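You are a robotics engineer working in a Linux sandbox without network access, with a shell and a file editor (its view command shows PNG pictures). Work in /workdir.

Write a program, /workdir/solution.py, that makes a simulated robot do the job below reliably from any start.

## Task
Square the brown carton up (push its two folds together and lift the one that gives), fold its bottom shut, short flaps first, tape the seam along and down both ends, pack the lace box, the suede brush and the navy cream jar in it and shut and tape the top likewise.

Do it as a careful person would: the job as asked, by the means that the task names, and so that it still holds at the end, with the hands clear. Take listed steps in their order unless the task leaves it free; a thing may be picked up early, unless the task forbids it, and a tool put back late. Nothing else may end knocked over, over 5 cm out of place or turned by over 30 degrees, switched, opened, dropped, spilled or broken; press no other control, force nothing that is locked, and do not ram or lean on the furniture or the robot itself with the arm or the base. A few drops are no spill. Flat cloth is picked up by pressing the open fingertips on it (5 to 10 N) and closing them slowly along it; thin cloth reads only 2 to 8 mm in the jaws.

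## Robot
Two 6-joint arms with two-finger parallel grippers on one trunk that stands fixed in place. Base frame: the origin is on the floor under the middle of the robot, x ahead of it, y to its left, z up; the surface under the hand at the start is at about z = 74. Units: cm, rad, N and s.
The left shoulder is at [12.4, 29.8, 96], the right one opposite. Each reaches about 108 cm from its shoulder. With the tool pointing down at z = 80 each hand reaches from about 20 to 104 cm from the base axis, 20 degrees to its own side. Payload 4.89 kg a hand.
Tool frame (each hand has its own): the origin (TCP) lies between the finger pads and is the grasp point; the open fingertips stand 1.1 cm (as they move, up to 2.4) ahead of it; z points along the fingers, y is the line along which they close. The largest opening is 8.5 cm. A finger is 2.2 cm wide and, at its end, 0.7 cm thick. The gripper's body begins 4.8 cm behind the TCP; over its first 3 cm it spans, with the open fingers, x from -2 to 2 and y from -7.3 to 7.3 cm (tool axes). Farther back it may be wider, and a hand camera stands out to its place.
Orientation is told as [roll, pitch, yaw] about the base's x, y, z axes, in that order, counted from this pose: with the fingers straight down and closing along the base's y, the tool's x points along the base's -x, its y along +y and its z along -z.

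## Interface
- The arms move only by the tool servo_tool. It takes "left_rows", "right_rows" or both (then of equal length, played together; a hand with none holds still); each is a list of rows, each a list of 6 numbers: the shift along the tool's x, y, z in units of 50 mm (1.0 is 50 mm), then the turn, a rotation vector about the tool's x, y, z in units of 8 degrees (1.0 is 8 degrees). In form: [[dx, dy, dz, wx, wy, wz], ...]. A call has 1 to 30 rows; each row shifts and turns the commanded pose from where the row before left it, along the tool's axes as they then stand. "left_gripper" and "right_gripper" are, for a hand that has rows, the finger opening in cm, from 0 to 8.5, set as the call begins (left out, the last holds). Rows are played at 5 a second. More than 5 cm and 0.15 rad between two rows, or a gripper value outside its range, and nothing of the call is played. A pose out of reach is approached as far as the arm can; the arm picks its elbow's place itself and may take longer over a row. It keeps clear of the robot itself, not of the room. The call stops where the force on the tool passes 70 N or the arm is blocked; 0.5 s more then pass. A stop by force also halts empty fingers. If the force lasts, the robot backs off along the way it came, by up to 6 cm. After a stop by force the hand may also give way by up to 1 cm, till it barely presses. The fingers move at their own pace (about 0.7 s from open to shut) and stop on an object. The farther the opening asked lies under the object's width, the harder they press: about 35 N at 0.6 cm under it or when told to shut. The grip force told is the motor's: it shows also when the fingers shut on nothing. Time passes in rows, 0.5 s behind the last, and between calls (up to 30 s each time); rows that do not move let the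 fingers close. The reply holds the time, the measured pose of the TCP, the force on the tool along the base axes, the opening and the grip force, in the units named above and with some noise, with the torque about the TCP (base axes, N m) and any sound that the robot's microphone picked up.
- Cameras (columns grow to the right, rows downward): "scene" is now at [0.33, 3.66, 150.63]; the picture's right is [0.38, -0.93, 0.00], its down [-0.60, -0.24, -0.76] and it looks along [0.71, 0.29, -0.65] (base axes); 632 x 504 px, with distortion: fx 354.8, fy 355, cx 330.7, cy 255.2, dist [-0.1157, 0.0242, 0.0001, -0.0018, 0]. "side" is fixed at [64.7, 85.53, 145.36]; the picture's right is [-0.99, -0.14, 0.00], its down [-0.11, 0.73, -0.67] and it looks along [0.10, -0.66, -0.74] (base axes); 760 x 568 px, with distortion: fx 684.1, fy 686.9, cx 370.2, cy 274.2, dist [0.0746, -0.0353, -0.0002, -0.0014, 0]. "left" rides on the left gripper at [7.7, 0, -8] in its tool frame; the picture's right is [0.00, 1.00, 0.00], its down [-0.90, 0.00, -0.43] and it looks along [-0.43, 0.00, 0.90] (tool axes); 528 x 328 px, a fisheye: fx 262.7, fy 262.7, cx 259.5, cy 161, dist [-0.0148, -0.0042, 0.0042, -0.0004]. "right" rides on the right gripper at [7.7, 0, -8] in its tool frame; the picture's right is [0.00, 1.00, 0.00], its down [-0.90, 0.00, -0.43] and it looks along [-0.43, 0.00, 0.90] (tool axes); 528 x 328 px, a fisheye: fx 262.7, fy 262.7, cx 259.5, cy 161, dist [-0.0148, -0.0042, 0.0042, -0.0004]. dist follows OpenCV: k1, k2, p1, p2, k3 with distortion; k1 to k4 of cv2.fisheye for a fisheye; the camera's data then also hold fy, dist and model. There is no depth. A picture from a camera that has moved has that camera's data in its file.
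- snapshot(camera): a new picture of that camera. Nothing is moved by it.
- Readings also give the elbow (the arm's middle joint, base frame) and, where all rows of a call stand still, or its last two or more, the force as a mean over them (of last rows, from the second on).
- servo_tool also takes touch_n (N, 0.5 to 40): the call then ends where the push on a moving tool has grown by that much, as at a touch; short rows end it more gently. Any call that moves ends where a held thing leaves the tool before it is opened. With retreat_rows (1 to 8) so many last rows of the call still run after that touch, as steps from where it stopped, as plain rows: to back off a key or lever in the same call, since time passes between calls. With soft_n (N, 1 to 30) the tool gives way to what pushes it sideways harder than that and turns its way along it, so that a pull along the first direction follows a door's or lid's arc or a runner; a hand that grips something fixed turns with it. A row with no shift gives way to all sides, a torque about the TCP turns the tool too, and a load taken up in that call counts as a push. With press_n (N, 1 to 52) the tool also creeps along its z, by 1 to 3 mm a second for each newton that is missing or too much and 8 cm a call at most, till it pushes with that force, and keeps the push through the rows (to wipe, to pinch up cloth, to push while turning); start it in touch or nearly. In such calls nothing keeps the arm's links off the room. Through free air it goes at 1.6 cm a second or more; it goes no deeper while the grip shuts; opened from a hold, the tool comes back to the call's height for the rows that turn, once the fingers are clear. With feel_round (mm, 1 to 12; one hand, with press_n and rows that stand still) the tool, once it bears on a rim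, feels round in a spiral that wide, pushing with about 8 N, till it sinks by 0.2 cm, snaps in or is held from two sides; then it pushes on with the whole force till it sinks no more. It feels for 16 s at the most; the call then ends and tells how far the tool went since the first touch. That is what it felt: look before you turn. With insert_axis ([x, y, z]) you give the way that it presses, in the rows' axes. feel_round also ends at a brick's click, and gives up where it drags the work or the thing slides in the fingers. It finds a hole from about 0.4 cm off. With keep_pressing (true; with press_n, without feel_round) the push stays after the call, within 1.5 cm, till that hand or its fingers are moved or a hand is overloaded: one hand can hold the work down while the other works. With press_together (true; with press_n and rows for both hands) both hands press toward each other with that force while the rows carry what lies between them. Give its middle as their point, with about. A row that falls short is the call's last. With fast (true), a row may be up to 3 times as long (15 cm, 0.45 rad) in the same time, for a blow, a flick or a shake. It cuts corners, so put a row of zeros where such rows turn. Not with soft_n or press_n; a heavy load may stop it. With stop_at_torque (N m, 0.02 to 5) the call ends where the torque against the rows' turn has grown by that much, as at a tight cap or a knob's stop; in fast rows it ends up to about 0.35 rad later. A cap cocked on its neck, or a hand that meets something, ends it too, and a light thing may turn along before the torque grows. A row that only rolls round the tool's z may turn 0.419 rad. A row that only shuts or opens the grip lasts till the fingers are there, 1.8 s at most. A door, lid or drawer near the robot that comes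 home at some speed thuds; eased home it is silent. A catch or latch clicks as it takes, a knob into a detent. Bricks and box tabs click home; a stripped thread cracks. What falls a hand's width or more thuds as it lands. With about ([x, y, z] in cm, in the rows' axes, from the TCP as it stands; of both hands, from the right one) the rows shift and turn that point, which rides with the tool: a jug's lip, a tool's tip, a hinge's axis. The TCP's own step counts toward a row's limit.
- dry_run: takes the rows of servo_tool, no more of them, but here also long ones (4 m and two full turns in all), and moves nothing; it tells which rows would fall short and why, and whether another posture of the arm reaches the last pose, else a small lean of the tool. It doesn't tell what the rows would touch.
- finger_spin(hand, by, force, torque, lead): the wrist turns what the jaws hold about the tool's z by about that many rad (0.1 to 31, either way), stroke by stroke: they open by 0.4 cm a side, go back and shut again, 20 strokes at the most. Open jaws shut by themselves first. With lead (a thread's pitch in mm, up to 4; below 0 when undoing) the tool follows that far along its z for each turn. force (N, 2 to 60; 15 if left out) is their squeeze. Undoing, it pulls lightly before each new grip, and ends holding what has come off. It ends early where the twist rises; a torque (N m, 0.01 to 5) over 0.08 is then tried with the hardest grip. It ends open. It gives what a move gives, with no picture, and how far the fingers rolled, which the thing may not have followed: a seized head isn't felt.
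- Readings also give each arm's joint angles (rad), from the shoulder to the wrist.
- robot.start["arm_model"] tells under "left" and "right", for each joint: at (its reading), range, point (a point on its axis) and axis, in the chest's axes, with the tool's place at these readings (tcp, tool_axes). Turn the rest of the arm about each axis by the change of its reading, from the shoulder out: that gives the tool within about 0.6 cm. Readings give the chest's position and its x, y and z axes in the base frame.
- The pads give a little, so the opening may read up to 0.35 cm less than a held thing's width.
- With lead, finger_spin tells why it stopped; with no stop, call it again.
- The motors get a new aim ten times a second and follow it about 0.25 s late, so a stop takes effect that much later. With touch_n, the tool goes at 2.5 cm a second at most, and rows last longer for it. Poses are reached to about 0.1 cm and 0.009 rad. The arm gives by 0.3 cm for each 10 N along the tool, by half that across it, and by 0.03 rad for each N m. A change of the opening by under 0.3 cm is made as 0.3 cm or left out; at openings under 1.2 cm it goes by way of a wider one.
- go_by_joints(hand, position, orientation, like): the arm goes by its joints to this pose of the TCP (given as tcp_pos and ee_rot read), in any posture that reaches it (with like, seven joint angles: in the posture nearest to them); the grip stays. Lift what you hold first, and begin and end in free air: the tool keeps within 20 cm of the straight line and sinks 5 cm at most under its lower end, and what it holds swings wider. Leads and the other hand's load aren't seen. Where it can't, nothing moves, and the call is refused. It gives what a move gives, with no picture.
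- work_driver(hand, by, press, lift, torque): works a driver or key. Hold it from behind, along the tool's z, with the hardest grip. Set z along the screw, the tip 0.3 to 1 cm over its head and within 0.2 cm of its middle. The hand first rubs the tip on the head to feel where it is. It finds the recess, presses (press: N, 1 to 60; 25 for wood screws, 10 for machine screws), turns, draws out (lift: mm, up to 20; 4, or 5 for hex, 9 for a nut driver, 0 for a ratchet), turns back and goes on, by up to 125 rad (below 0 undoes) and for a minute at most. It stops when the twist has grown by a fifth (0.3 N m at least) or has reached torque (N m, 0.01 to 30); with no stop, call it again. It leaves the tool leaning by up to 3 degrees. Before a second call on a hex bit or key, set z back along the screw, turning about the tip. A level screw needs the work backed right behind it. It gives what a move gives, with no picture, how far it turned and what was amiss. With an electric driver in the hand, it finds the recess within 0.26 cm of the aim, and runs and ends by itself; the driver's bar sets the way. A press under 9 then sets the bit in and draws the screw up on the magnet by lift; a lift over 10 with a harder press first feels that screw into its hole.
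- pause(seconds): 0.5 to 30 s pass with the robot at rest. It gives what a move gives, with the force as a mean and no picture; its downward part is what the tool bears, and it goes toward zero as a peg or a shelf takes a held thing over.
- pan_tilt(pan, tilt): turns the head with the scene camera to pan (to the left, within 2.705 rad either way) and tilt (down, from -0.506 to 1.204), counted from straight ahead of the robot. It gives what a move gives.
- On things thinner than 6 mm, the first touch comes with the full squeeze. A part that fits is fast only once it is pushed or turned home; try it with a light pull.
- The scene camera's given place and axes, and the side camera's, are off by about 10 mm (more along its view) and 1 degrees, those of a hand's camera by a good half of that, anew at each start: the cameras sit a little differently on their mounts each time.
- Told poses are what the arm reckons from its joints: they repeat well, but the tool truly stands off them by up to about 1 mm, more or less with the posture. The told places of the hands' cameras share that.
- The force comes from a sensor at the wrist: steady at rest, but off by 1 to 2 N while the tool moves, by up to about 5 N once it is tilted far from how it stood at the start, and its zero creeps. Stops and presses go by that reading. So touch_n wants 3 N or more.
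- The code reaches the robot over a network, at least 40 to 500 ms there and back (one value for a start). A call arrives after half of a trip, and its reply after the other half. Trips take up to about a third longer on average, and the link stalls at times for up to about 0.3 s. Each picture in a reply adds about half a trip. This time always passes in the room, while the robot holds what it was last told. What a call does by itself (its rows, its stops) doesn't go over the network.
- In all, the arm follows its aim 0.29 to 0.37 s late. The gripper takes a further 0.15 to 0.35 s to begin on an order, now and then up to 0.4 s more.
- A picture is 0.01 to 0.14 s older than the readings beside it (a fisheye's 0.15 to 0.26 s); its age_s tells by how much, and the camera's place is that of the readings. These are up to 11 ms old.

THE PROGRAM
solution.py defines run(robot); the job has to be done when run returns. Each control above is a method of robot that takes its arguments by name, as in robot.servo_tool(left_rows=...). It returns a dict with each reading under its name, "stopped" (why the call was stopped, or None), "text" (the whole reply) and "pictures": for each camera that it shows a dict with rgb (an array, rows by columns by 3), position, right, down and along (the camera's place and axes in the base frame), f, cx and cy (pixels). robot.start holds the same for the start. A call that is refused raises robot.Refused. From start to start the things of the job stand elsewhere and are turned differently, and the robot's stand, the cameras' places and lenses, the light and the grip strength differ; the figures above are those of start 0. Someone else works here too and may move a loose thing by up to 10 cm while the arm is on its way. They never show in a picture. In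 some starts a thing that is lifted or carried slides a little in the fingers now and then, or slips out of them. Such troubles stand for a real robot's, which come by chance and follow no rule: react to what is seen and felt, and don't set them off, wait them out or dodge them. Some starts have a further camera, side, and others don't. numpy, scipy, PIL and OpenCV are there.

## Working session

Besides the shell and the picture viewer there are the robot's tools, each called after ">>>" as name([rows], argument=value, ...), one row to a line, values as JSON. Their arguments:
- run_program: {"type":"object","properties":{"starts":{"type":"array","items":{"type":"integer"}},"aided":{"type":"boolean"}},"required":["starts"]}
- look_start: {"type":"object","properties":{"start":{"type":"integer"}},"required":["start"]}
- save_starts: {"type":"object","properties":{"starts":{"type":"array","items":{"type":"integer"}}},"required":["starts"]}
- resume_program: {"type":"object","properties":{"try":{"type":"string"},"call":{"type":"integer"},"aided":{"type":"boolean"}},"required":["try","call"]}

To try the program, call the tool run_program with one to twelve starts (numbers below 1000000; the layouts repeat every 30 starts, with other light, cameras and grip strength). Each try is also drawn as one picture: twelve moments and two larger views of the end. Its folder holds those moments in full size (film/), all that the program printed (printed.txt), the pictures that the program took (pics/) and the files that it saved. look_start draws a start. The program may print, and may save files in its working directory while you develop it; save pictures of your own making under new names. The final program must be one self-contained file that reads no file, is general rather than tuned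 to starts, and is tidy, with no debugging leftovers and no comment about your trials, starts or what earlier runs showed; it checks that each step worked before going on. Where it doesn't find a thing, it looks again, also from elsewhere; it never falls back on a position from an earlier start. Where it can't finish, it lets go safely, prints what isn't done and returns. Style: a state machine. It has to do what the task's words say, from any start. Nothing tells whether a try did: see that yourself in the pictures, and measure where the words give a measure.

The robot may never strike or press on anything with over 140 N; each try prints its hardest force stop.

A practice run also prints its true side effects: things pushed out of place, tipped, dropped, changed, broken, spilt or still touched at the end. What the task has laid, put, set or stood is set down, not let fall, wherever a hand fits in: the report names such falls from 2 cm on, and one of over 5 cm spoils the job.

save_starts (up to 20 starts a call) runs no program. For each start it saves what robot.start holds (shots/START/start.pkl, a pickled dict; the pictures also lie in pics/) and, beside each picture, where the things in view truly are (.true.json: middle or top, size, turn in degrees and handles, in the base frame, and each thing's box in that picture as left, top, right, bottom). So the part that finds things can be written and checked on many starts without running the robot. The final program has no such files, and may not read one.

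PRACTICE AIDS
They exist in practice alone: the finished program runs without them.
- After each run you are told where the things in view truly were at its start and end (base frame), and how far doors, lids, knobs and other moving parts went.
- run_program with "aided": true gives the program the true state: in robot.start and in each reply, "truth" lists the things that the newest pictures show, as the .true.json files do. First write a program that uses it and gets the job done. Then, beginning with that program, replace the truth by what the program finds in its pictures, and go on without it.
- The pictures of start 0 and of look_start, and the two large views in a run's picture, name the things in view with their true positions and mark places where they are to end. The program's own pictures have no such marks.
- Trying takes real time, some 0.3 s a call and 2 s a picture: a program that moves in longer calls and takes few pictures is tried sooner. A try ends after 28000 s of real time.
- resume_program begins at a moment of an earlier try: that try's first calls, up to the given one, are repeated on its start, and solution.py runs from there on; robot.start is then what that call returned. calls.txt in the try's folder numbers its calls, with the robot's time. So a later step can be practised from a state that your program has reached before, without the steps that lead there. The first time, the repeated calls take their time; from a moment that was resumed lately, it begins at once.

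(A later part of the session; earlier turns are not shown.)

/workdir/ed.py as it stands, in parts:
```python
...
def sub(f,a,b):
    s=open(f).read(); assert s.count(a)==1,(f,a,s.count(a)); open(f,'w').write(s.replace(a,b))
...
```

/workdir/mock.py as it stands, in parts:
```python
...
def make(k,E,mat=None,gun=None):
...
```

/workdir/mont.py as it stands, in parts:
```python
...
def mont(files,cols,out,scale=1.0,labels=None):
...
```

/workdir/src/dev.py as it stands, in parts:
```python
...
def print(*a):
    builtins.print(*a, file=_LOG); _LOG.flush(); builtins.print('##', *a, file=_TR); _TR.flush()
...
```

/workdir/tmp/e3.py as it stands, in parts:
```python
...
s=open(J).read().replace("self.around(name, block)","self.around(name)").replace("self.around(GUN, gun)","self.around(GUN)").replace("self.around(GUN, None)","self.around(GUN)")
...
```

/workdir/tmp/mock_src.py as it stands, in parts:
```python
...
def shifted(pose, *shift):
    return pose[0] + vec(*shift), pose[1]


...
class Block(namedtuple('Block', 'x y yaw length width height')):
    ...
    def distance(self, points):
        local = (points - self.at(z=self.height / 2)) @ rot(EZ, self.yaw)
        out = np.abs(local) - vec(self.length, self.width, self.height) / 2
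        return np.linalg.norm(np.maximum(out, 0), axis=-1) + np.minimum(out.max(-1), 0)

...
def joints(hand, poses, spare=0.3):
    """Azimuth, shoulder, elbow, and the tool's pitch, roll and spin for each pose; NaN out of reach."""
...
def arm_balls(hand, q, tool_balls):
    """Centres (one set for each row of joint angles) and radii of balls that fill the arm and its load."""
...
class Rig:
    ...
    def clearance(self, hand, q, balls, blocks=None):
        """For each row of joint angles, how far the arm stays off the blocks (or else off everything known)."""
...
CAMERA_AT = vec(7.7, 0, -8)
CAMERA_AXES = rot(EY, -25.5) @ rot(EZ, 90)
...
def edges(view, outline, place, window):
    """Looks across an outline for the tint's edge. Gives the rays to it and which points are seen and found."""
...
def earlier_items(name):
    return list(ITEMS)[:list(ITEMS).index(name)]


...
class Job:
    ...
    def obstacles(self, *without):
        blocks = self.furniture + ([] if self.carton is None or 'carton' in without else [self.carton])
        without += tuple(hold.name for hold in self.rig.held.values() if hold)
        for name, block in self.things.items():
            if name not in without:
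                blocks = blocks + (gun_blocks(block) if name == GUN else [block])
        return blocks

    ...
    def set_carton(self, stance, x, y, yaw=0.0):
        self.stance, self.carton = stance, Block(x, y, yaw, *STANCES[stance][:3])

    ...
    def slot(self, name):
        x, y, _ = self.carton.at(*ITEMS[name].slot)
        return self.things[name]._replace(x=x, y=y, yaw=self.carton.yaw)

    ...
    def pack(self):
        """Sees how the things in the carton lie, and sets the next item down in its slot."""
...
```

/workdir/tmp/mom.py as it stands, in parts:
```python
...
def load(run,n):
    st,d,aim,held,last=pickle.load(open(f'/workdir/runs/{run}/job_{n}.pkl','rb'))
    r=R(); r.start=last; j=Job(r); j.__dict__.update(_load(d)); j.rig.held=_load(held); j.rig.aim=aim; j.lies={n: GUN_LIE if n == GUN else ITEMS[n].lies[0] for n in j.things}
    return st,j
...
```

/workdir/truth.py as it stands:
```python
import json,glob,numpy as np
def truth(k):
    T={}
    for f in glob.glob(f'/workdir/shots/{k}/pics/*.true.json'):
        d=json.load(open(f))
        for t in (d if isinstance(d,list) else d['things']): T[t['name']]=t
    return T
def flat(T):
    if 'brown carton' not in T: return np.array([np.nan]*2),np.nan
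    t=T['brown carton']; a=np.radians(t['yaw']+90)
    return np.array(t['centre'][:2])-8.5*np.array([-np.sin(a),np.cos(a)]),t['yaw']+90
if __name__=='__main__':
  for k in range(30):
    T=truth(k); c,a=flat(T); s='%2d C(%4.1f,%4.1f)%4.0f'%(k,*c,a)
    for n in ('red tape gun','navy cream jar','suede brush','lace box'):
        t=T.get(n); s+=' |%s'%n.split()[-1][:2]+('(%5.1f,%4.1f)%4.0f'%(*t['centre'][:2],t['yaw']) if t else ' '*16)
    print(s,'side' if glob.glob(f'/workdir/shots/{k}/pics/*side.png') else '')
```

View /workdir/runs/079_start216/film.png

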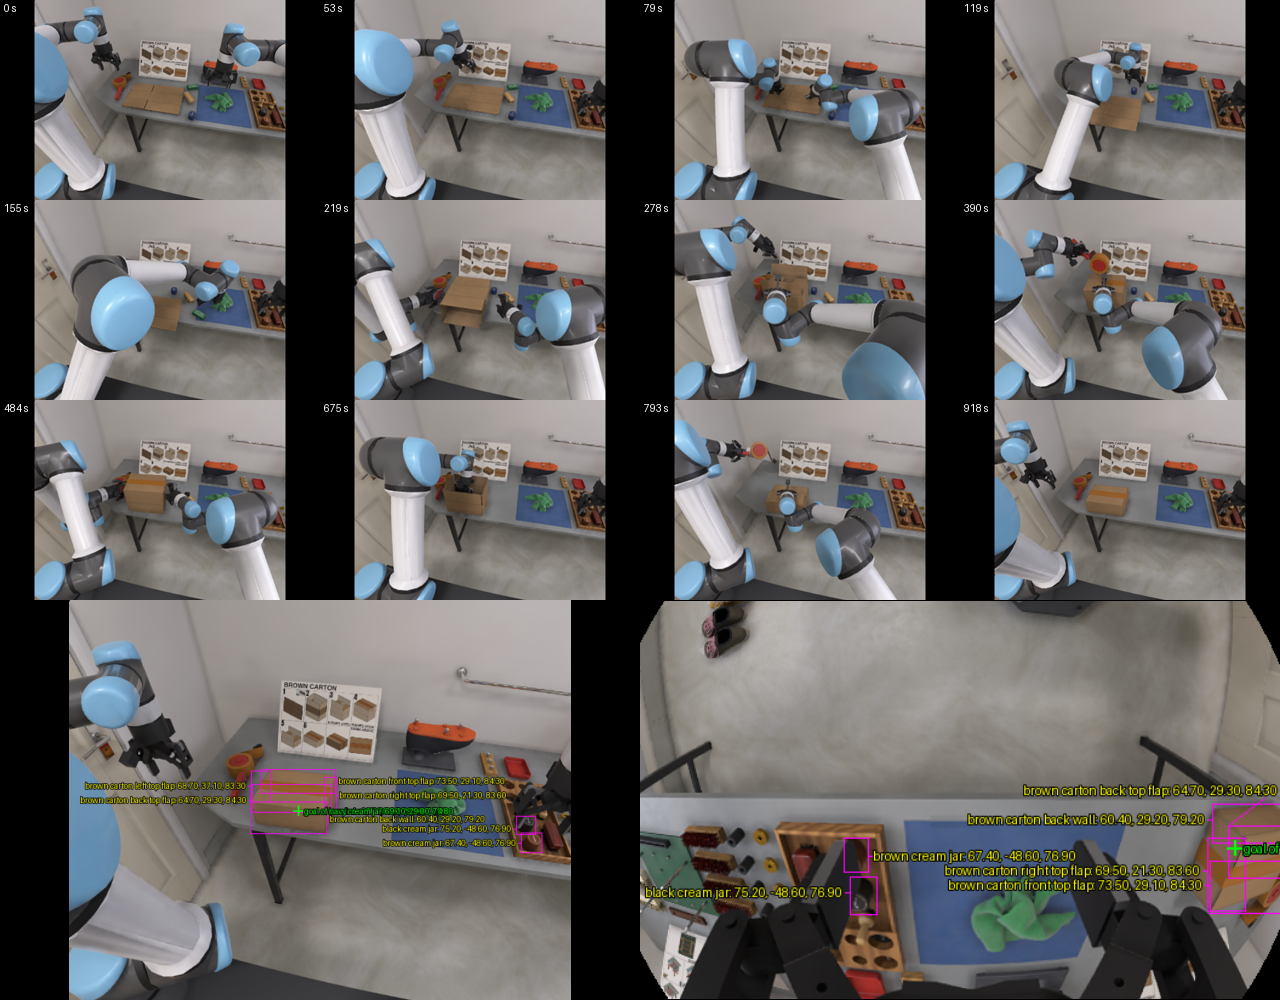

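```bash
cd /workdir && ls runs/079_start216/pics/*.png | xargs -n1 basename | tr '\n' ' '; echo; ls runs/079_start215/pics/*.png | xargs -n1 basename | tr '\n' ' '; cat mont.py | head -20; sed -n '225,256p' runs/079_start215/calls.txt | tr '\n' ';'
```

```text
000_left.png 000_right.png 000_scene.png 000_side.png 003_right.png 006_right.png 010_right.png 014_left.png 017_left.png 019_left.png 023_left.png 026_left.png 050_left.png 052_left.png 055_left.png 067_left.png 070_left.png 073_left.png 084_left.png 086_left.png 107_left.png 110_left.png 122_left.png 133_left.png 151_left.png 154_left.png 156_left.png 160_left.png 165_left.png 171_left.png 214_left.png 221_left.png 224_left.png 226_left.png 230_right.png 233_left.png 244_left.png 256_left.png 258_left.png 261_left.png 273_left.png 275_left.png 277_left.png 279_left.png 281_left.png 283_left.png 285_left.png 295_left.png 297_left.png 299_left.png 311_left.png 313_left.png 315_left.png 327_left.png 329_left.png 340_left.png 357_left.png 359_left.png 361_left.png 365_left.png 370_left.png 375_left.png 416_left.png 422_left.png 425_left.png 427_left.png 430_right.png 
000_left.png 000_right.png 000_scene.png 000_side.png 003_right.png 006_right.png 010_right.png 014_left.png 017_left.png 019_left.png 023_left.png 026_left.png 049_left.png 052_left.png 056_right.png 070_left.png 072_left.png 095_left.png 097_left.png 110_left.png 121_left.png 139_left.png 142_left.png 144_left.png 148_left.png 153_left.png 158_left.png 199_left.png 206_left.png 209_left.png 211_left.png 216_right.png 220_left.png 231_left.png 243_left.png 245_left.png 248_left.png 261_left.png 264_left.png 267_left.png 273_left.png 275_left.png 277_left.png 280_left.png 299_left.png 301_left.png 303_left.png 321_left.png 323_left.png 325_left.png 336_left.png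 338_left.png 340_left.png 347_left.png 349_left.png 351_left.png 353_left.png 365_left.png 367_left.png 370_left.png 376_left.png 378_left.png 381_left.png 392_left.png 394_left.png 405_left.png 423_left.png 425_left.png 427_left.png 431_left.png 435_left.png 441_left.png 480_left.png 486_left.png 489_left.png 491_left.png 496_right.png import sys,cv2,numpy as np
def mont(files,cols,out,scale=1.0,labels=None):
    ims=[cv2.imread(f) if isinstance(f,str) else f for f in files]
    h=max(i.shape[0] for i in ims);w=max(i.shape[1] for i in ims)
    rows=(len(ims)+cols-1)//cols
    M=np.zeros((rows*h,cols*w,3),np.uint8)
    for k,i in enumerate(ims):
        i=i.copy()
        lab=labels[k] if labels else (files[k][-28:] if isinstance(files[k],str) else str(k))
        cv2.putText(i,lab,(5,18),cv2.FONT_HERSHEY_SIMPLEX,0.55,(0,255,255),2)
        M[k//cols*h:k//cols*h+i.shape[0],k%cols*w:k%cols*w+i.shape[1]]=i
    if scale!=1: M=cv2.resize(M,None,fx=scale,fy=scale,interpolation=cv2.INTER_AREA if scale<1 else cv2.INTER_CUBIC)
    cv2.imwrite(out,M)
if __name__=='__main__':
    mont(sys.argv[4:],int(sys.argv[2]),sys.argv[1],float(sys.argv[3]))
225 616.3 s servo_tool;226 618.0 s servo_tool;227 619.7 s servo_tool;228 622.9 s servo_tool;229 624.8 s servo_tool;230 625.1 s snapshot;231 630.0 s servo_tool;232 630.3 s snapshot;233 633.5 s servo_tool;234 633.9 s snapshot;235 642.3 s servo_tool;236 642.6 s snapshot;237 646.5 s servo_tool;238 648.1 s servo_tool;239 649.8 s servo_tool;240 653.4 s servo_tool;241 654.7 s servo_tool;242 655.9 s servo_tool;243 657.4 s servo_tool;244 660.5 s servo_tool;245 664.0 s servo_tool;246 665.5 s servo_tool;247 666.9 s servo_tool;248 669.2 s servo_tool;249 670.4 s servo_tool;250 671.7 s servo_tool;251 673.0 s servo_tool;252 674.5 s servo_tool;253 677.0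 s servo_tool;254 677.3 s snapshot;255 683.0 s servo_tool;256 683.3 s snapshot;
```

```bash
cd /workdir && python3 - <<'EOF'
from mont import mont
import glob
P='runs/079_start215/pics/'
mont(['runs/079_start216/pics/327_left.png']+[P+'%03d_left.png'%n for n in (275,277,280,299,301,303,321,323,325,347,392)],3,'tmp/o.png',0.85)
EOF
```

```text
(no output)
```

View /workdir/tmp/o.png

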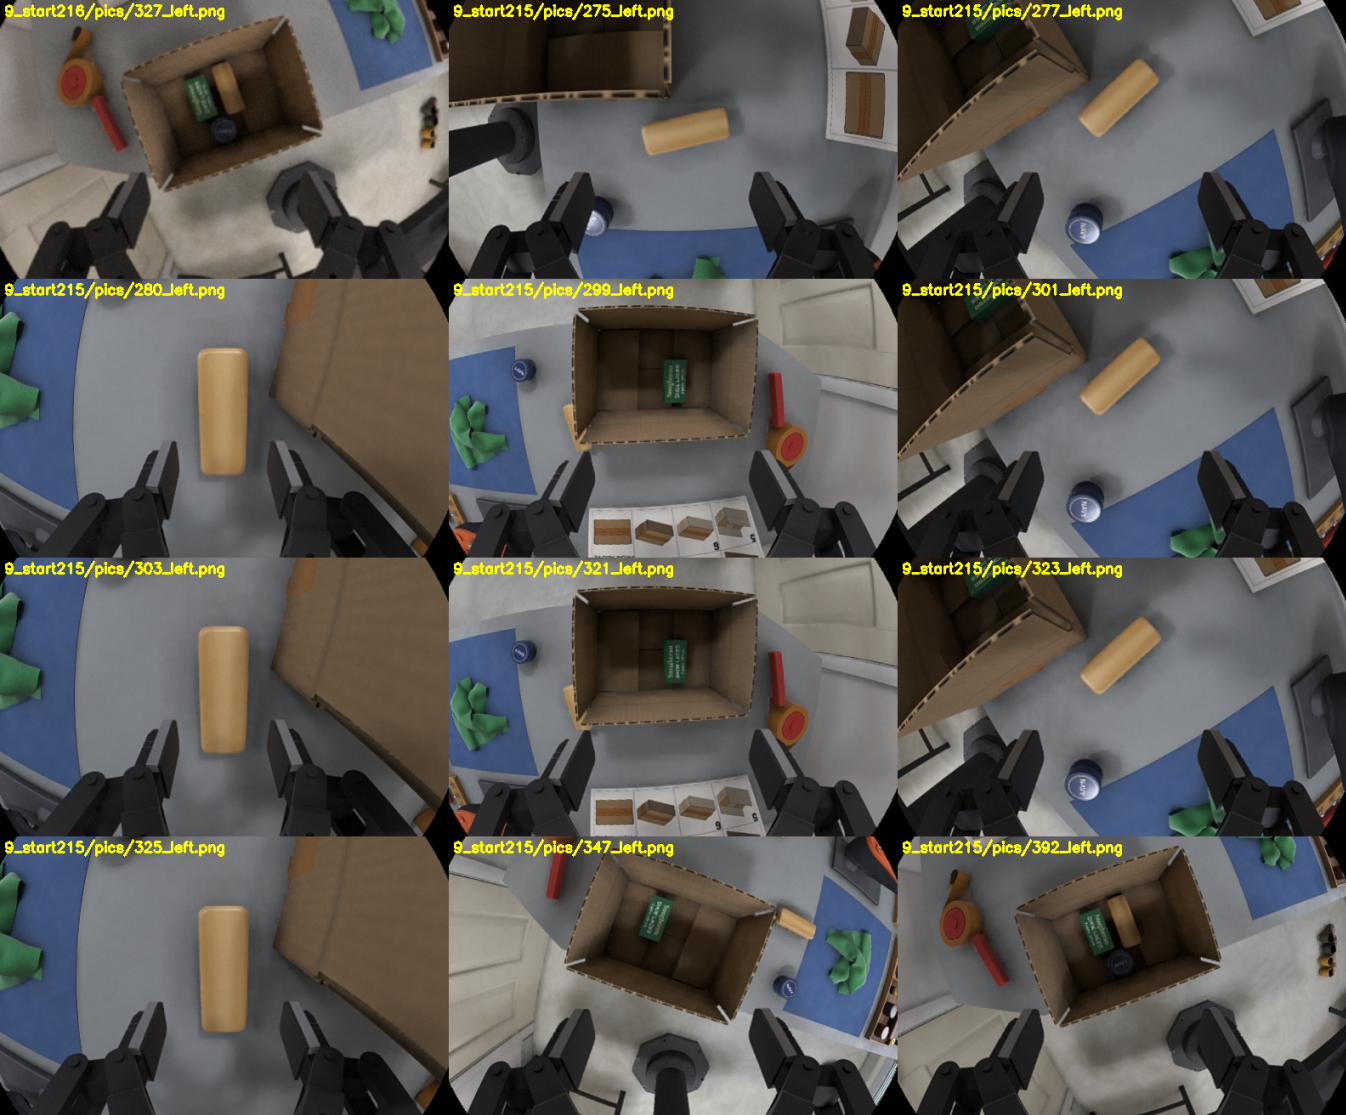

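```bash
cd /workdir && cat > tmp/m215.py <<'EOF'
import sys,json
sys.argv=['mock.py']
exec(open('/workdir/mock.py').read().split("if __name__")[0])
ES=pickle.load(open('/workdir/tmp/edges.pkl','rb'))
import importlib
real={}
exec(''.join(open('/workdir/src/%s.py'%f).read() for f in ('a_geometry','b_robot','c_vision','d_things')),real)
def view(n):
    p=json.load(open('/workdir/runs/079_start215/pics/%03d_left.json'%n)); p['rgb']=cv2.imread('/workdir/runs/079_start215/pics/%03d_left.png'%n)[...,::-1]
    A=np.column_stack([p['right'],p['down'],p['along']]); ax=A@CAMERA_AXES.T; pos=np.array(p['position'])-ax@CAMERA_AT
    return real['View'](p,'left',(pos,ax),8.5)
for n in (275,277,280,301,303,323,325,349):
    v=view(n); f=real['locate']([v],real['BRUSH'][0].shape,real['region'](75,100,-8,20),range(0,180,12)); print(n,np.array(f),v.tool[0],v.tool[1][:,2])
for n in (299,321):
    v=view(n); f=real['locate']([v],real['carton_shape']('top open'),real['region'](65,85,15,40),range(-20,21,5),1.4); print(n,np.array(f))
EOF
PYTHONPATH=$PYTHONPATH:. python3 tmp/m215.py
```

```text
275 [85.2 12.  13.4  1. ] [83.3 10.1 93. ] [-0.   0.3 -1. ]
277 [85.5 11.9 13.2  1. ] [82.6  6.9 93. ] [ 0.1  0.3 -1. ]
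280 [84.5 11.4 13.3  1. ] [86.3 11.6 84.5] [-0.2 -0.  -1. ]
301 [85.6 11.8 12.5  1. ] [82.5  6.9 93.1] [ 0.1  0.3 -1. ]
303 [84.6 11.3 12.4  1. ] [86.4 11.5 84.6] [-0.2 -0.  -1. ]
323 [85.7 11.6 12.3  1. ] [82.6  6.7 93.1] [ 0.1  0.3 -1. ]
325 [84.7 11.1 12.4  1. ] [86.5 11.2 84.6] [-0.2 -0.  -1. ]
349 [87.3  2.9 90.5  1. ] [86.2  7.7 93.1] [ 0.1  0.2 -1. ]
299 [73.5 27.5 -0.3  0.9]
321 [73.5 27.5 -0.3  0.9]
```

```bash
cd /workdir && cat > tmp/m215b.py <<'EOF'
import sys,json
sys.argv=['mock.py']
exec(open('/workdir/mock.py').read().split("if __name__")[0])
ES=pickle.load(open('/workdir/tmp/edges.pkl','rb'))
def setup(x,y,yaw,name='suede brush',k=5):
    E,mat=ES[k]; m,job=make(k,E,mat)
    job.end='top'; job.set_carton('top open',job.station[0]-0.1,job.station[1],0)
    for n in earlier_items(name): job.things[n]=job.slot(n); job.packed.add(n)
    job.things[name]=job.things[name]._replace(x=x,y=y,yaw=yaw)
    return m,job
if __name__=='__main__':
  for x,y,yaw in ((85.2,11.8,13),(85.5,11.9,13),(85,11.5,13)):
    m,job=setup(x,y,yaw)
    for nm in ('pick','put','relocate','pull','set_in'):
        def wr(*a,f=getattr(job,nm),nm=nm,**k):
            print('  ',nm,*[b if not isinstance(b,tuple) or hasattr(b,'_fields') else (b[0],b[1][:,2]) for b in a]); return f(*a,**k)
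        setattr(job,nm,wr)
    orig=job.rig.route
    def route(hand,goal,balls):
        try: return orig(hand,goal,balls)
        except Trouble:
            q=joints(hand,[job.rig.aim[hand],goal],None); print('   FAIL from',job.rig.aim[hand][0],'to',goal[0],'ends',job.rig.clearance(hand,q,balls),q); raise
    job.rig.route=route
    try: job.pack()
    except Trouble as e: print(e)
    print(x,y,yaw,job.things['suede brush'],m.warn)
EOF
PYTHONPATH=$PYTHONPATH:. python3 tmp/m215b.py
```

```text
   relocate suede brush
   pick suede brush Grasp(hand='left', spin=0, tilt=10, opening=5.0)
   put left (array([88.7, 12. , 77.7]), array([ 0. ,  0.2, -1. ])) 6.4
85.2 11.8 13 Block(x=np.float64(88.7), y=12, yaw=90, length=10.0, width=3.6, height=4.0) {}
   relocate suede brush
   pick suede brush Grasp(hand='left', spin=0, tilt=10, opening=5.0)
   put left (array([88.7, 12. , 77.7]), array([ 0. ,  0.2, -1. ])) 6.4
85.5 11.9 13 Block(x=np.float64(88.7), y=12, yaw=90, length=10.0, width=3.6, height=4.0) {}
   relocate suede brush
   pick suede brush Grasp(hand='left', spin=0, tilt=10, opening=5.0)
   put left (array([88.7, 12. , 77.7]), array([ 0. ,  0.2, -1. ])) 6.4
   FAIL from [85.  11.5 83.2] to [88.7 12.  83.2] ends [0.4 2.9] [[-0.2  1.1  0.6  0.2 -0.1  0.4]
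 [-0.2  1.2  0.5  0.   0.2 -1.3]]
the left hand finds no clear way to [89. 12. 83.]
85 11.5 13 Block(x=85, y=11.5, yaw=13, length=10.0, width=3.6, height=4.0) {}
```

```bash
cd /workdir && cat > tmp/m215c.py <<'EOF'
exec(open('/workdir/tmp/m215b.py').read().split("if __name__")[0].replace("if __name__","x") if False else '\n'.join(open('/workdir/tmp/m215b.py').read().split('\n')[:10]))
m,job=setup(85,11.5,13)
rig=job.rig
try: job.pack()
except Trouble as e: print(e)
balls=rig.balls('left')
def show(tag,q):
    c,r=arm_balls('left',q,balls); ob=job.obstacles()
    d=np.array([b.distance(c)-r for b in ob])
    print(tag,d.min((0,2)),[ (int(np.unravel_index(d[:,i].argmin(),d[:,i].shape)[0]),int(np.unravel_index(d[:,i].argmin(),d[:,i].shape)[1])) for i in (0,len(q)//2,-1)])
p=rig.aim['left']; q0=joints('left',[p],None)[0]
print(len(balls))
for d in ((0,0,9),(0,0,14),(-3,0,18),(0,-5,0),(0,-5,5),(2,-4,3)):
    show(str(d),joints('left',[shifted(p,*(np.array(d)*k)) for k in np.linspace(0,1,8)],None))
for lift,fold in ((0.08,0),(0.18,0),(0.3,0.1),(0.45,0.45)):
    show(str((lift,fold)),np.linspace(q0,q0+(0,-lift,fold,0,0,0),8))
EOF
PYTHONPATH=$PYTHONPATH:. python3 tmp/m215c.py
```

```text
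the left hand finds no clear way to [89. 12. 83.]
32
(0, 0, 9) [0.4 0.4 0.4 0.4 0.4 0.4 0.6 1. ] [(6, 7), (6, 6), (6, 3)]
(0, 0, 14) [0.4 0.4 0.4 0.4 0.8 1.  1.2 2.7] [(6, 7), (6, 6), (6, 3)]
(-3, 0, 18) [ 0.4 -0.1 -0.4 -0.4  0.6  1.3  3.4  5.4] [(6, 7), (6, 0), (6, 31)]
(0, -5, 0) [0.4 0.4 0.4 0.4 0.8 1.2 1.8 2.4] [(6, 7), (6, 7), (6, 7)]
(0, -5, 5) [0.4 0.4 0.4 0.4 0.8 1.2 1.8 2.5] [(6, 7), (6, 7), (6, 7)]
(2, -4, 3) [0.4 0.7 0.9 1.2 1.6 2.  2.5 2.7] [(6, 7), (6, 7), (6, 7)]
(0.08, 0) [ 0.4  0.2  0.1 -0.1 -0.3 -0.4 -0.6 -0.8] [(6, 7), (6, 7), (6, 6)]
(0.18, 0) [ 0.4  0.  -0.4 -0.8 -0.3  0.1  0.1  1.6] [(6, 7), (6, 6), (6, 31)]
(0.3, 0.1) [ 0.4 -0.3 -1.  -0.  -0.1  1.   2.8  5. ] [(6, 7), (6, 0), (6, 31)]
(0.45, 0.45) [ 0.4 -0.8 -1.7 -1.1 -0.6 -0.6  0.   1.5] [(6, 7), (6, 1), (6, 31)]
```

```bash
cd /workdir && cmp solution.py old/clean_079.py && echo same && wc -l solution.py && grep -n "def route" -A75 src/b_robot.py
```

```text
same
1915 solution.py
136:    def route(self, hand, goal, balls):
137-        """Rows of joint angles along a short, clear way to the goal."""
138-        start, end = joints(hand, [self.aim[hand]], None)[0], joints(hand, [goal], 0)[0]
139-        if np.isnan(end).any():
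140-            raise Trouble(f'the {hand} hand cannot reach {goal[0].round()}')
141-        ends = self.clearance(hand, np.array([start, end]), balls)
142-        weight = vec(70, 70, 50, 25, 25, 25)
143-
144-        def lengths(way):
145-            return np.r_[0, np.cumsum(np.linalg.norm(np.diff(way, axis=0) * weight, axis=1) + 1e-6)]
146-
147-        def above(pose, q):
148-            lifts = (0, 9), (0, 14), (0, 18), (3, 18), (10, 21), (6, 24)
149-            lifted = joints(hand, [shifted(pose, -back, 0, up) for back, up in lifts])
150-            raised = [q + (0, -lift, fold, 0, 0, 0) for lift, fold in ((0.08, 0), (0.18, 0), (0.3, 0.1), (0.45, 0.45))]
151-            return raised + list(lifted[~np.isnan(lifted).any(1)])
152-
153-        firsts, lasts = above(self.aim[hand], start), above(goal, end)
154-        detours = np.random.default_rng(0).normal((0, -0.3, 0.3, 0, 0, 0), (0.35, 0.2, 0.3, 0.2, 0.2, 0.5), (60, 6))
155-        ways = [[start, end]] + [[start, first, last, end] for first in firsts for last in lasts]
156-        ways += [[start, firsts[0], start + (end - start) * part + detour, lasts[0], end]
157-                 for detour in detours for part in (0.1, 0.5)]
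158-        if self.held[hand]:  # a load may have to rise far, out from behind something
159-            ways += [[start, first, firsts[-1], last, end] for first in firsts for last in lasts]
160-        best, best_margin = None, -math.inf
161-        for way in sorted(map(np.array, ways), key=lambda way: lengths(way)[-1]):
162-            if way[:, 2].min() < min(0.3, start[2], end[2]) or way[:, 2].max() > 2.7 or np.abs(way[:, 5]).max() > 3.06:
163-                continue
164-            marks = lengths(way)
165-            gone = np.linspace(0, marks[-1], int(marks[-1] / 1.5) + 2)
166-            q = np.column_stack([np.interp(gone, marks, column) for column in way.T])
167-            wanted = np.minimum(3.0, np.minimum(ends[0] + 0.15 * gone, ends[1] + 0.15 * gone[::-1]) - 0.3)
168-            gaps = self.clearance(hand, q, balls)
169-            margin = (gaps - wanted).min()
170-            if self.held[hand]:  # a load is not swung back over the table's edge
171-                x = links(hand, q)[0][:, 0]
172-                margin = min(margin, (x.min() - min(x[0], x[-1]) + 2) / 20)
173-            if margin > best_margin and (margin > -1 or gaps.min() > 0.5):
174-                best, best_margin = q, margin
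175-            if margin >= 0:
176-                break
177-        if best is None:
178-            raise Trouble(f'the {hand} hand finds no clear way to {goal[0].round()}')
179-        return best
180-
181-    def travel(self, hand, goal, opening=None):
182-        """Takes a hand through free air to the goal."""
183-        self.sync(hand)
184-        widest = max(self.opening(hand), opening or 0)
185-        tcp, axes, _ = links(hand, self.route(hand, goal, self.balls(hand, widest)))
186-        step = 3.0 if self.held[hand] else 4.5
187-        turns = Rotation.from_matrix(axes[1:] @ axes[:-1].transpose(0, 2, 1)).magnitude()
188-        effort = np.r_[0, np.cumsum(np.maximum(np.linalg.norm(np.diff(tcp, axis=0), axis=1) / step, turns / 0.14))]
189-        keep = [0]
190-        for index in range(1, len(effort) - 1):
191-            if effort[index + 1] - effort[keep[-1]] > 1:
192-                keep.append(index)
193-        path = [(tcp[index], axes[index]) for index in keep[1:]] + [goal]
194-        self.move(**{hand: path}, step=4.8, turn=8.3, rest=1, grip=None if opening is None else {hand: opening})
195-        self.sync(hand)
196-
197-    def picture(self, hand):
198-        return View(self.robot.snapshot(camera=hand)['pictures'][hand], hand, self.pose(hand), self.opening(hand))
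199-
200-
201-CAMERA_AT = vec(7.7, 0, -8)
202-CAMERA_AXES = rot(EY, -25.5) @ rot(EZ, 90)
203-
204-
205-def viewpoint(target, distance, slant, bearing, spin):
206-    """The pose from which the hand's camera sees the target clear of the fingers.
207-
208-    The camera stands off by `slant` from the vertical toward `bearing`; at spin 0 it is on the robot's side.
209-    """
210-    lean = rot(rot(EZ, bearing) @ EY, slant)
211-    axes = lean @ rot(EZ, spin) @ DOWN @ rot(EY, 17)
```

```bash
cd /workdir && cat tmp/m215b.py && cat clean.sh && cat ed.py
```

```text
import sys,json
sys.argv=['mock.py']
exec(open('/workdir/mock.py').read().split("if __name__")[0])
ES=pickle.load(open('/workdir/tmp/edges.pkl','rb'))
def setup(x,y,yaw,name='suede brush',k=5):
    E,mat=ES[k]; m,job=make(k,E,mat)
    job.end='top'; job.set_carton('top open',job.station[0]-0.1,job.station[1],0)
    for n in earlier_items(name): job.things[n]=job.slot(n); job.packed.add(n)
    job.things[name]=job.things[name]._replace(x=x,y=y,yaw=yaw)
    return m,job
if __name__=='__main__':
  for x,y,yaw in ((85.2,11.8,13),(85.5,11.9,13),(85,11.5,13)):
    m,job=setup(x,y,yaw)
    for nm in ('pick','put','relocate','pull','set_in'):
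        def wr(*a,f=getattr(job,nm),nm=nm,**k):
            print('  ',nm,*[b if not isinstance(b,tuple) or hasattr(b,'_fields') else (b[0],b[1][:,2]) for b in a]); return f(*a,**k)
        setattr(job,nm,wr)
    orig=job.rig.route
    def route(hand,goal,balls):
        try: return orig(hand,goal,balls)
        except Trouble:
            q=joints(hand,[job.rig.aim[hand],goal],None); print('   FAIL from',job.rig.aim[hand][0],'to',goal[0],'ends',job.rig.clearance(hand,q,balls),q); raise
    job.rig.route=route
    try: job.pack()
    except Trouble as e: print(e)
    print(x,y,yaw,job.things['suede brush'],m.warn)
cd /workdir; cat src/a_geometry.py src/b_robot.py src/c_vision.py src/d_things.py src/e_job.py > solution.py; python3 -m pyflakes solution.py 2>/dev/null; python3 -c "import ast;ast.parse(open('solution.py').read())"; wc solution.py
A,B,C,D,J=('/workdir/src/'+n+'.py' for n in ('a_geometry','b_robot','c_vision','d_things','e_job'))
def sub(f,a,b):
    s=open(f).read(); assert s.count(a)==1,(f,a,s.count(a)); open(f,'w').write(s.replace(a,b))
def between(f,a,b,new):
    s=open(f).read(); assert s.count(a)==1,(f,a,s.count(a)); i=s.index(a); j=s.index(b,i) if b else len(s); open(f,'w').write(s[:i]+new+s[j:])
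```

```bash
cd /workdir && echo BEFORE && PYTHONPATH=$PYTHONPATH:. timeout 250 python3 tmp/m215b.py 2>&1 | cut -c1-200 | grep -v "^ *\[" | tail -30
python3 - <<'E'
from ed import *
sub(B,"(margin > -1 or gaps.min() > 0.5)","(margin > -1 or gaps.min() > min(0.5, ends.min() - 0.2))")
E
sh clean.sh; echo AFTER; PYTHONPATH=$PYTHONPATH:. timeout 250 python3 tmp/m215b.py 2>&1 | cut -c1-200 | grep -v "^ *\[" | tail -30
```

```text
BEFORE
   relocate suede brush
   pick suede brush Grasp(hand='left', spin=0, tilt=10, opening=5.0)
   put left (array([88.7, 12. , 77.7]), array([ 0. ,  0.2, -1. ])) 6.4
85.2 11.8 13 Block(x=np.float64(88.7), y=12, yaw=90, length=10.0, width=3.6, height=4.0) {}
   relocate suede brush
   pick suede brush Grasp(hand='left', spin=0, tilt=10, opening=5.0)
   put left (array([88.7, 12. , 77.7]), array([ 0. ,  0.2, -1. ])) 6.4
85.5 11.9 13 Block(x=np.float64(88.7), y=12, yaw=90, length=10.0, width=3.6, height=4.0) {}
   relocate suede brush
   pick suede brush Grasp(hand='left', spin=0, tilt=10, opening=5.0)
   put left (array([88.7, 12. , 77.7]), array([ 0. ,  0.2, -1. ])) 6.4
   FAIL from [85.  11.5 83.2] to [88.7 12.  83.2] ends [0.4 2.9] [[-0.2  1.1  0.6  0.2 -0.1  0.4]
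the left hand finds no clear way to [89. 12. 83.]
85 11.5 13 Block(x=85, y=11.5, yaw=13, length=10.0, width=3.6, height=4.0) {}
  1915  12306 101267 solution.py
AFTER
   relocate suede brush
   pick suede brush Grasp(hand='left', spin=0, tilt=10, opening=5.0)
   put left (array([88.7, 12. , 77.7]), array([ 0. ,  0.2, -1. ])) 6.4
85.2 11.8 13 Block(x=np.float64(88.7), y=12, yaw=90, length=10.0, width=3.6, height=4.0) {}
   relocate suede brush
   pick suede brush Grasp(hand='left', spin=0, tilt=10, opening=5.0)
   put left (array([88.7, 12. , 77.7]), array([ 0. ,  0.2, -1. ])) 6.4
85.5 11.9 13 Block(x=np.float64(88.7), y=12, yaw=90, length=10.0, width=3.6, height=4.0) {}
   relocate suede brush
   pick suede brush Grasp(hand='left', spin=0, tilt=10, opening=5.0)
   put left (array([88.7, 12. , 77.7]), array([ 0. ,  0.2, -1. ])) 6.4
85 11.5 13 Block(x=np.float64(88.7), y=12, yaw=90, length=10.0, width=3.6, height=4.0) {}
```

```bash
cd /workdir && python3 - <<'E'
from ed import *
sub(B,"gaps.min() > min(0.5, ends.min() - 0.2))","gaps.min() > np.clip(ends.min() - 0.2, 0.1, 0.5))")
E
sh clean.sh; PYTHONPATH=$PYTHONPATH:. timeout 250 python3 tmp/m215b.py 2>&1 | cut -c1-200 | grep -v "^ *\[" | tail -12
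timeout 300 python3 mock.py 0,7 | grep -v "^   " | cut -c1-200 | tail -40
sh clean.sh; diff solution.py old/clean_079.py; awk 'length>120' solution.py | wc -l; grep -nE "truth|open\(|pickle|imwrite|savez" solution.py | head
```

```text
  1915  12307 101276 solution.py
   relocate suede brush
   pick suede brush Grasp(hand='left', spin=0, tilt=10, opening=5.0)
   put left (array([88.7, 12. , 77.7]), array([ 0. ,  0.2, -1. ])) 6.4
85.2 11.8 13 Block(x=np.float64(88.7), y=12, yaw=90, length=10.0, width=3.6, height=4.0) {}
   relocate suede brush
   pick suede brush Grasp(hand='left', spin=0, tilt=10, opening=5.0)
   put left (array([88.7, 12. , 77.7]), array([ 0. ,  0.2, -1. ])) 6.4
85.5 11.9 13 Block(x=np.float64(88.7), y=12, yaw=90, length=10.0, width=3.6, height=4.0) {}
   relocate suede brush
   pick suede brush Grasp(hand='left', spin=0, tilt=10, opening=5.0)
   put left (array([88.7, 12. , 77.7]), array([ 0. ,  0.2, -1. ])) 6.4
85 11.5 13 Block(x=np.float64(88.7), y=12, yaw=90, length=10.0, width=3.6, height=4.0) {}
0 E 58.7 st [69.2 32. ] ali ali rel(jar)[85.2 14.   0. ][1s] rel(box)-[0s] pul(box)[90.2 20.8 95. ][2s] squ squ sta sho lon tak tap ret ins lay set pac pac pac pac sho lon tak tap ret ins fin calls 24
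7 E 68.7 st [79.2 22.4] ali ali rel(jar)[98.2 24.   0. ][1s] rel(brush)[75.7 -6.  60. ][1s] rel(box)-[0s] pul(box)[  95.4    7.5 -177. ][1s] rel(box)[93.7 38.  90. ][2s] squ squ sta sho lon tak tap re
  1915  12307 101276 solution.py
340c340
<             if margin > best_margin and (margin > -1 or gaps.min() > np.clip(ends.min() - 0.2, 0.1, 0.5)):
---
>             if margin > best_margin and (margin > -1 or gaps.min() > 0.5):
0
```

>>> run_program(starts=[225,226,227,228,229,230,231,232,233,234,235,236])

```text
start 225: the program ran to its end; ended at 979 s after 382 calls; force stops 0; side effects: none; picture: runs/080_start225/film.png
truly, at the start (base frame, cm): brown carton middle [78.6, 32.9, 74.2], turned -99.0 degrees; lace box middle [93.4, 8.6, 75.3], turned 84.0 degrees; brown carton inside top [74.2, 33.6, 82.8], turned -99.0 degrees; suede brush middle [77.5, -2.1, 76.1], turned 83.0 degrees; navy cream jar middle [68.4, 1.2, 76.1], turned 136.0 degrees; brown carton left bottom flap middle [70.3, 37.8, 74.9], turned to 0.0 degrees (shut 90.0, open 0.0); brown carton front bottom flap middle [69.3, 34.4, 74.2], turned to 0.0 degrees (shut 90.0, open 0.0); brown carton right bottom flap middle [66.5, 14.1, 74.5], turned to -0.0 degrees (shut 90.0, open 0.0); polishing cloth middle [86.1, -20.9, 76.1], its own corners [[80.2, -13.9, 74.2], [78.0, -23.5, 74.2], [93.2, -21.1, 74.2], [91.5, -9.6, 74.3]], 30% lying open; brown carton left wall middle [79.1, 36.4, 74.9], turned to 2.0 degrees (shut 90.0, open 0.0); brown carton back bottom flap middle [66.6, 17.6, 75.2], turned to 0.0 degrees (shut 90.0, open 0.0); brown carton back wall middle [75.9, 16.2, 75.2], turned to 178.0 degrees (shut 90.0, open 0.0)
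truly, at the end (base frame, cm): brown carton middle [83.3, 27.1, 79.2], turned -88.0 degrees; lace box middle [77.0, 30.8, 76.0], turned -179.0 degrees; brown carton inside top [74.6, 26.9, 74.8], turned -88.0 degrees; suede brush middle [77.0, 24.9, 76.5], turned -179.0 degrees; navy cream jar middle [69.5, 28.4, 76.6], turned 145.0 degrees; brown carton left top flap middle [74.2, 35.0, 83.3], turned to 98.0 degrees (shut 90.0, open 0.0); brown carton left wall middle [74.2, 39.3, 79.2], turned to 91.6 degrees (shut 90.0, open 0.0); brown carton back top flap middle [70.2, 27.2, 84.3], turned to 90.5 degrees (shut 90.0, open 0.0); brown carton back wall middle [65.9, 27.1, 79.2], turned to 88.4 degrees (shut 90.0, open 0.0); brown cream jar middle [72.4, -48.6, 76.9], turned 0.0 degrees
truly, parts that move: brown carton left bottom flap turns from 90 (shut) to 0 (open) degrees: 0 at the start, 0 to 167.4 on the way, 89.7 at the end; brown carton front bottom flap turns from 90 (shut) to 0 (open) degrees: 0 at the start, -1.5 to 90.4 on the way, 90 at the end; brown carton right bottom flap turns from 90 (shut) to 0 (open) degrees: -0 at the start, -0 to 162.4 on the way, 89.7 at the end; brown carton left wall turns from 90 (shut) to 0 (open) degrees: 2 at the start, 2 to 135 on the way, 91.6 at the end; brown carton back bottom flap turns from 90 (shut) to 0 (open) degrees: 0 at the start, -1.5 to 90.5 on the way, 90 at the end; brown carton back wall turns from 90 (shut) to 0 (open) degrees: 178 at the start, 45 to 178 on the way, 88.4 at the end; brown carton back top flap turns from 90 (shut) to 0 (open) degrees: 0 at the start, 0 to 90.5 on the way, 90.5 at the end; brown carton front top flap turns from 90 (shut) to 0 (open) degrees: 0 at the start, -1.8 to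 90.5 on the way, 90.3 at the end
pack: the suede brush is no longer where it was
All done.

start 226: the program ran to its end; ended at 854 s after 341 calls; force stops 0; side effects: none; picture: runs/080_start226/film.png
truly, at the start (base frame, cm): lace box middle [95.6, 11.2, 75.3], turned -142.0 degrees; brown carton inside top [68.3, 33.2, 82.8], turned -85.0 degrees; suede brush middle [80.8, -0.1, 76.0], turned 142.0 degrees; navy cream jar middle [67.1, 0.3, 76.1], turned -147.0 degrees; brown carton left bottom flap middle [63.5, 36.3, 74.9], turned to 0.0 degrees (shut 90.0, open 0.0); brown carton front bottom flap middle [63.4, 32.7, 74.2], turned to 0.0 degrees (shut 90.0, open 0.0); brown carton left wall middle [72.4, 37.1, 74.9], turned to 2.0 degrees (shut 90.0, open 0.0); brown carton right bottom flap middle [65.6, 12.4, 74.5], turned to -0.0 degrees (shut 90.0, open 0.0); brown carton back bottom flap middle [64.9, 15.8, 75.2], turned to 0.0 degrees (shut 90.0, open 0.0); brown carton left top flap middle [81.4, 37.9, 74.9], turned to 0.0 degrees (shut 90.0, open 0.0); brown carton front top flap middle [82.1, 34.4, 74.2], turned to 0.0 degrees (shut 90.0, open 0.0); brown carton right wall middle [74.6, 13.1, 74.5], turned to 2.0 degrees (shut 90.0, open 0.0); brown carton back wall middle [74.3, 16.7, 75.2], turned to 178.0 degrees (shut 90.0, open 0.0); brown carton right top flap middle [83.5, 14.0, 74.5], turned to -0.0 degrees (shut 90.0, open 0.0); brown carton back top flap middle [83.6, 17.5, 75.2], turned to 0.0 degrees (shut 90.0, open 0.0)
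truly, at the end (base frame, cm): brown carton middle [82.5, 27.5, 79.2], turned -89.0 degrees; lace box middle [75.8, 31.3, 76.0], turned -179.0 degrees; brown carton inside top [73.8, 27.3, 74.8], turned -89.0 degrees; suede brush middle [76.4, 25.5, 76.5], turned -179.0 degrees; navy cream jar middle [68.6, 29.1, 76.6], turned -119.0 degrees; brown carton left top flap middle [73.5, 35.5, 83.4], turned to 97.5 degrees (shut 90.0, open 0.0); brown carton back top flap middle [69.4, 27.7, 84.3], turned to 90.5 degrees (shut 90.0, open 0.0); brown carton left wall middle [73.5, 39.8, 79.2], turned to 91.5 degrees (shut 90.0, open 0.0); brown carton back wall middle [65.1, 27.6, 79.2], turned to 88.5 degrees (shut 90.0, open 0.0); brown cream jar middle [72.4, -48.6, 76.9], turned 0.0 degrees; brown carton left bottom flap middle [73.5, 35.4, 74.5], turned to 89.7 degrees (shut 90.0, open 0.0)
truly, parts that move: brown carton left bottom flap turns from 90 (shut) to 0 (open) degrees: 0 at the start, 0 to 166.3 on the way, 89.7 at the end; brown carton front bottom flap turns from 90 (shut) to 0 (open) degrees: 0 at the start, -1.5 to 90.5 on the way, 90 at the end; brown carton left wall turns from 90 (shut) to 0 (open) degrees: 2 at the start, 2 to 135 on the way, 91.5 at the end; brown carton right bottom flap turns from 90 (shut) to 0 (open) degrees: -0 at the start, -0 to 164.8 on the way, 89.7 at the end; brown carton back bottom flap turns from 90 (shut) to 0 (open) degrees: 0 at the start, -1 to 90.5 on the way, 90 at the end; brown carton left top flap turns from 90 (shut) to 0 (open) degrees: 0 at the start, 0 to 167.8 on the way, 97.5 at the end; brown carton front top flap turns from 90 (shut) to 0 (open) degrees: 0 at the start, -1.6 to 90.5 on the way,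 90.4 at the end; brown carton right wall turns from 90 (shut) to 0 (open) degrees: 2 at the start, 2 to 135 on the way, 91.5 at the end
All done.

start 227: the program ran to its end; ended at 1072 s after 363 calls; force stops 0; side effects: none; picture: runs/080_start227/film.png
truly, at the start (base frame, cm): lace box middle [98.8, 7.7, 75.3], turned -13.0 degrees; brown carton inside top [73.0, 37.3, 82.8], turned -80.0 degrees; suede brush middle [82.0, 3.2, 76.0], turned -171.0 degrees; navy cream jar middle [64.8, 7.9, 76.1], turned -115.0 degrees; brown carton left bottom flap middle [67.9, 40.0, 74.9], turned to 0.0 degrees (shut 90.0, open 0.0); brown carton right bottom flap middle [72.1, 16.4, 74.5], turned to -0.0 degrees (shut 90.0, open 0.0); brown carton back bottom flap middle [71.1, 19.8, 75.2], turned to 0.0 degrees (shut 90.0, open 0.0); brown carton front bottom flap middle [68.2, 36.5, 74.2], turned to 0.0 degrees (shut 90.0, open 0.0); brown carton left wall middle [76.8, 41.6, 74.9], turned to 2.0 degrees (shut 90.0, open 0.0); polishing cloth middle [81.1, -15.9, 76.1], its own corners [[75.2, -8.9, 74.2], [73.0, -18.5, 74.2], [88.2, -16.1, 74.2], [86.5, -4.6, 74.3]], 30% lying open; red tape gun middle [83.4, 63.0, 76.9], turned 8.0 degrees; brown carton left top flap middle [85.7, 43.1, 74.9], turned to 0.0 degrees (shut 90.0, open 0.0); brown carton back wall middle [80.3, 21.4, 75.2], turned to 178.0 degrees (shut 90.0, open 0.0)
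truly, at the end (base frame, cm): brown carton middle [77.7, 32.0, 79.2], turned -88.0 degrees; lace box middle [71.3, 35.7, 76.0], turned 1.0 degrees; brown carton inside top [69.1, 31.7, 74.8], turned -88.0 degrees; suede brush middle [71.5, 29.9, 76.5], turned -179.0 degrees; navy cream jar middle [64.2, 33.4, 76.6], turned 40.0 degrees; brown carton left top flap middle [68.7, 39.9, 83.2], turned to 99.3 degrees (shut 90.0, open 0.0); brown carton back top flap middle [64.7, 32.1, 84.3], turned to 90.5 degrees (shut 90.0, open 0.0); brown carton left wall middle [68.7, 44.2, 79.2], turned to 91.7 degrees (shut 90.0, open 0.0); brown carton back wall middle [60.4, 32.0, 79.2], turned to 88.3 degrees (shut 90.0, open 0.0); brown cream jar middle [67.4, -43.6, 76.9], turned 0.0 degrees; brown carton front top flap middle [73.4, 31.8, 84.3], turned to 90.3 degrees (shut 90.0, open 0.0); brown carton left bottom flap middle [68.7, 39.8, 74.5], turned to 89.7 degrees (shut 90.0, open 0.0); brown carton back bottom flap middle [64.7, 32.1, 74.2], turned to 90.0 degrees (shut 90.0, open 0.0); black cream jar middle [75.2, -43.6, 76.9], turned 0.0 degrees; brown carton right top flap middle [69.4, 24.1, 83.4], turned to 96.4 degrees (shut 90.0, open 0.0); shine brush middle [71.2, -51.3, 76.8], turned 0.0 degrees
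truly, parts that move: brown carton left bottom flap turns from 90 (shut) to 0 (open) degrees: 0 at the start, 0 to 167.7 on the way, 89.7 at the end; brown carton right bottom flap turns from 90 (shut) to 0 (open) degrees: -0 at the start, -0 to 165.2 on the way, 89.7 at the end; brown carton back bottom flap turns from 90 (shut) to 0 (open) degrees: 0 at the start, -1.5 to 90.5 on the way, 90 at the end; brown carton front bottom flap turns from 90 (shut) to 0 (open) degrees: 0 at the start, -1.5 to 90.5 on the way, 90 at the end; brown carton left wall turns from 90 (shut) to 0 (open) degrees: 2 at the start, 2 to 135 on the way, 91.7 at the end; brown carton left top flap turns from 90 (shut) to 0 (open) degrees: 0 at the start, 0 to 168.1 on the way, 99.3 at the end; brown carton back wall turns from 90 (shut) to 0 (open) degrees: 178 at the start, 45 to 178 on the way, 88.3 at the end; brown carton back top flap turns from 90 (shut) to 0 (open) degrees: 0 at the start, 0 to 90.5 on the way, 90.5 at the end
pack: the navy cream jar has slipped out of the fingers
All done.

start 228: the program ran to its end; ended at 915 s after 364 calls; force stops 0; side effects: none; picture: runs/080_start228/film.png
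truly, at the start (base frame, cm): brown carton middle [82.3, 36.0, 74.2], turned -90.0 degrees; lace box middle [95.7, -2.3, 75.4], turned -25.0 degrees; brown carton inside top [77.8, 36.0, 82.8], turned -90.0 degrees; suede brush middle [79.3, -0.2, 76.0], turned -20.0 degrees; navy cream jar middle [66.6, 0.9, 76.1], turned -15.0 degrees; brown carton left bottom flap middle [73.3, 39.5, 74.9], turned to 0.0 degrees (shut 90.0, open 0.0); brown carton front bottom flap middle [72.9, 36.0, 74.2], turned to 0.0 degrees (shut 90.0, open 0.0); brown carton right bottom flap middle [73.3, 15.5, 74.5], turned to -0.0 degrees (shut 90.0, open 0.0); brown carton back bottom flap middle [72.9, 19.0, 75.2], turned to 0.0 degrees (shut 90.0, open 0.0); brown carton left wall middle [82.3, 39.5, 74.9], turned to 2.0 degrees (shut 90.0, open 0.0); polishing cloth middle [86.1, -20.8, 76.1], its own corners [[80.2, -13.8, 74.2], [78.0, -23.5, 74.2], [93.2, -21.0, 74.2], [91.5, -9.5, 74.3]], 30% lying open; brown carton back wall middle [82.3, 19.0, 75.2], turned to 178.0 degrees (shut 90.0, open 0.0)
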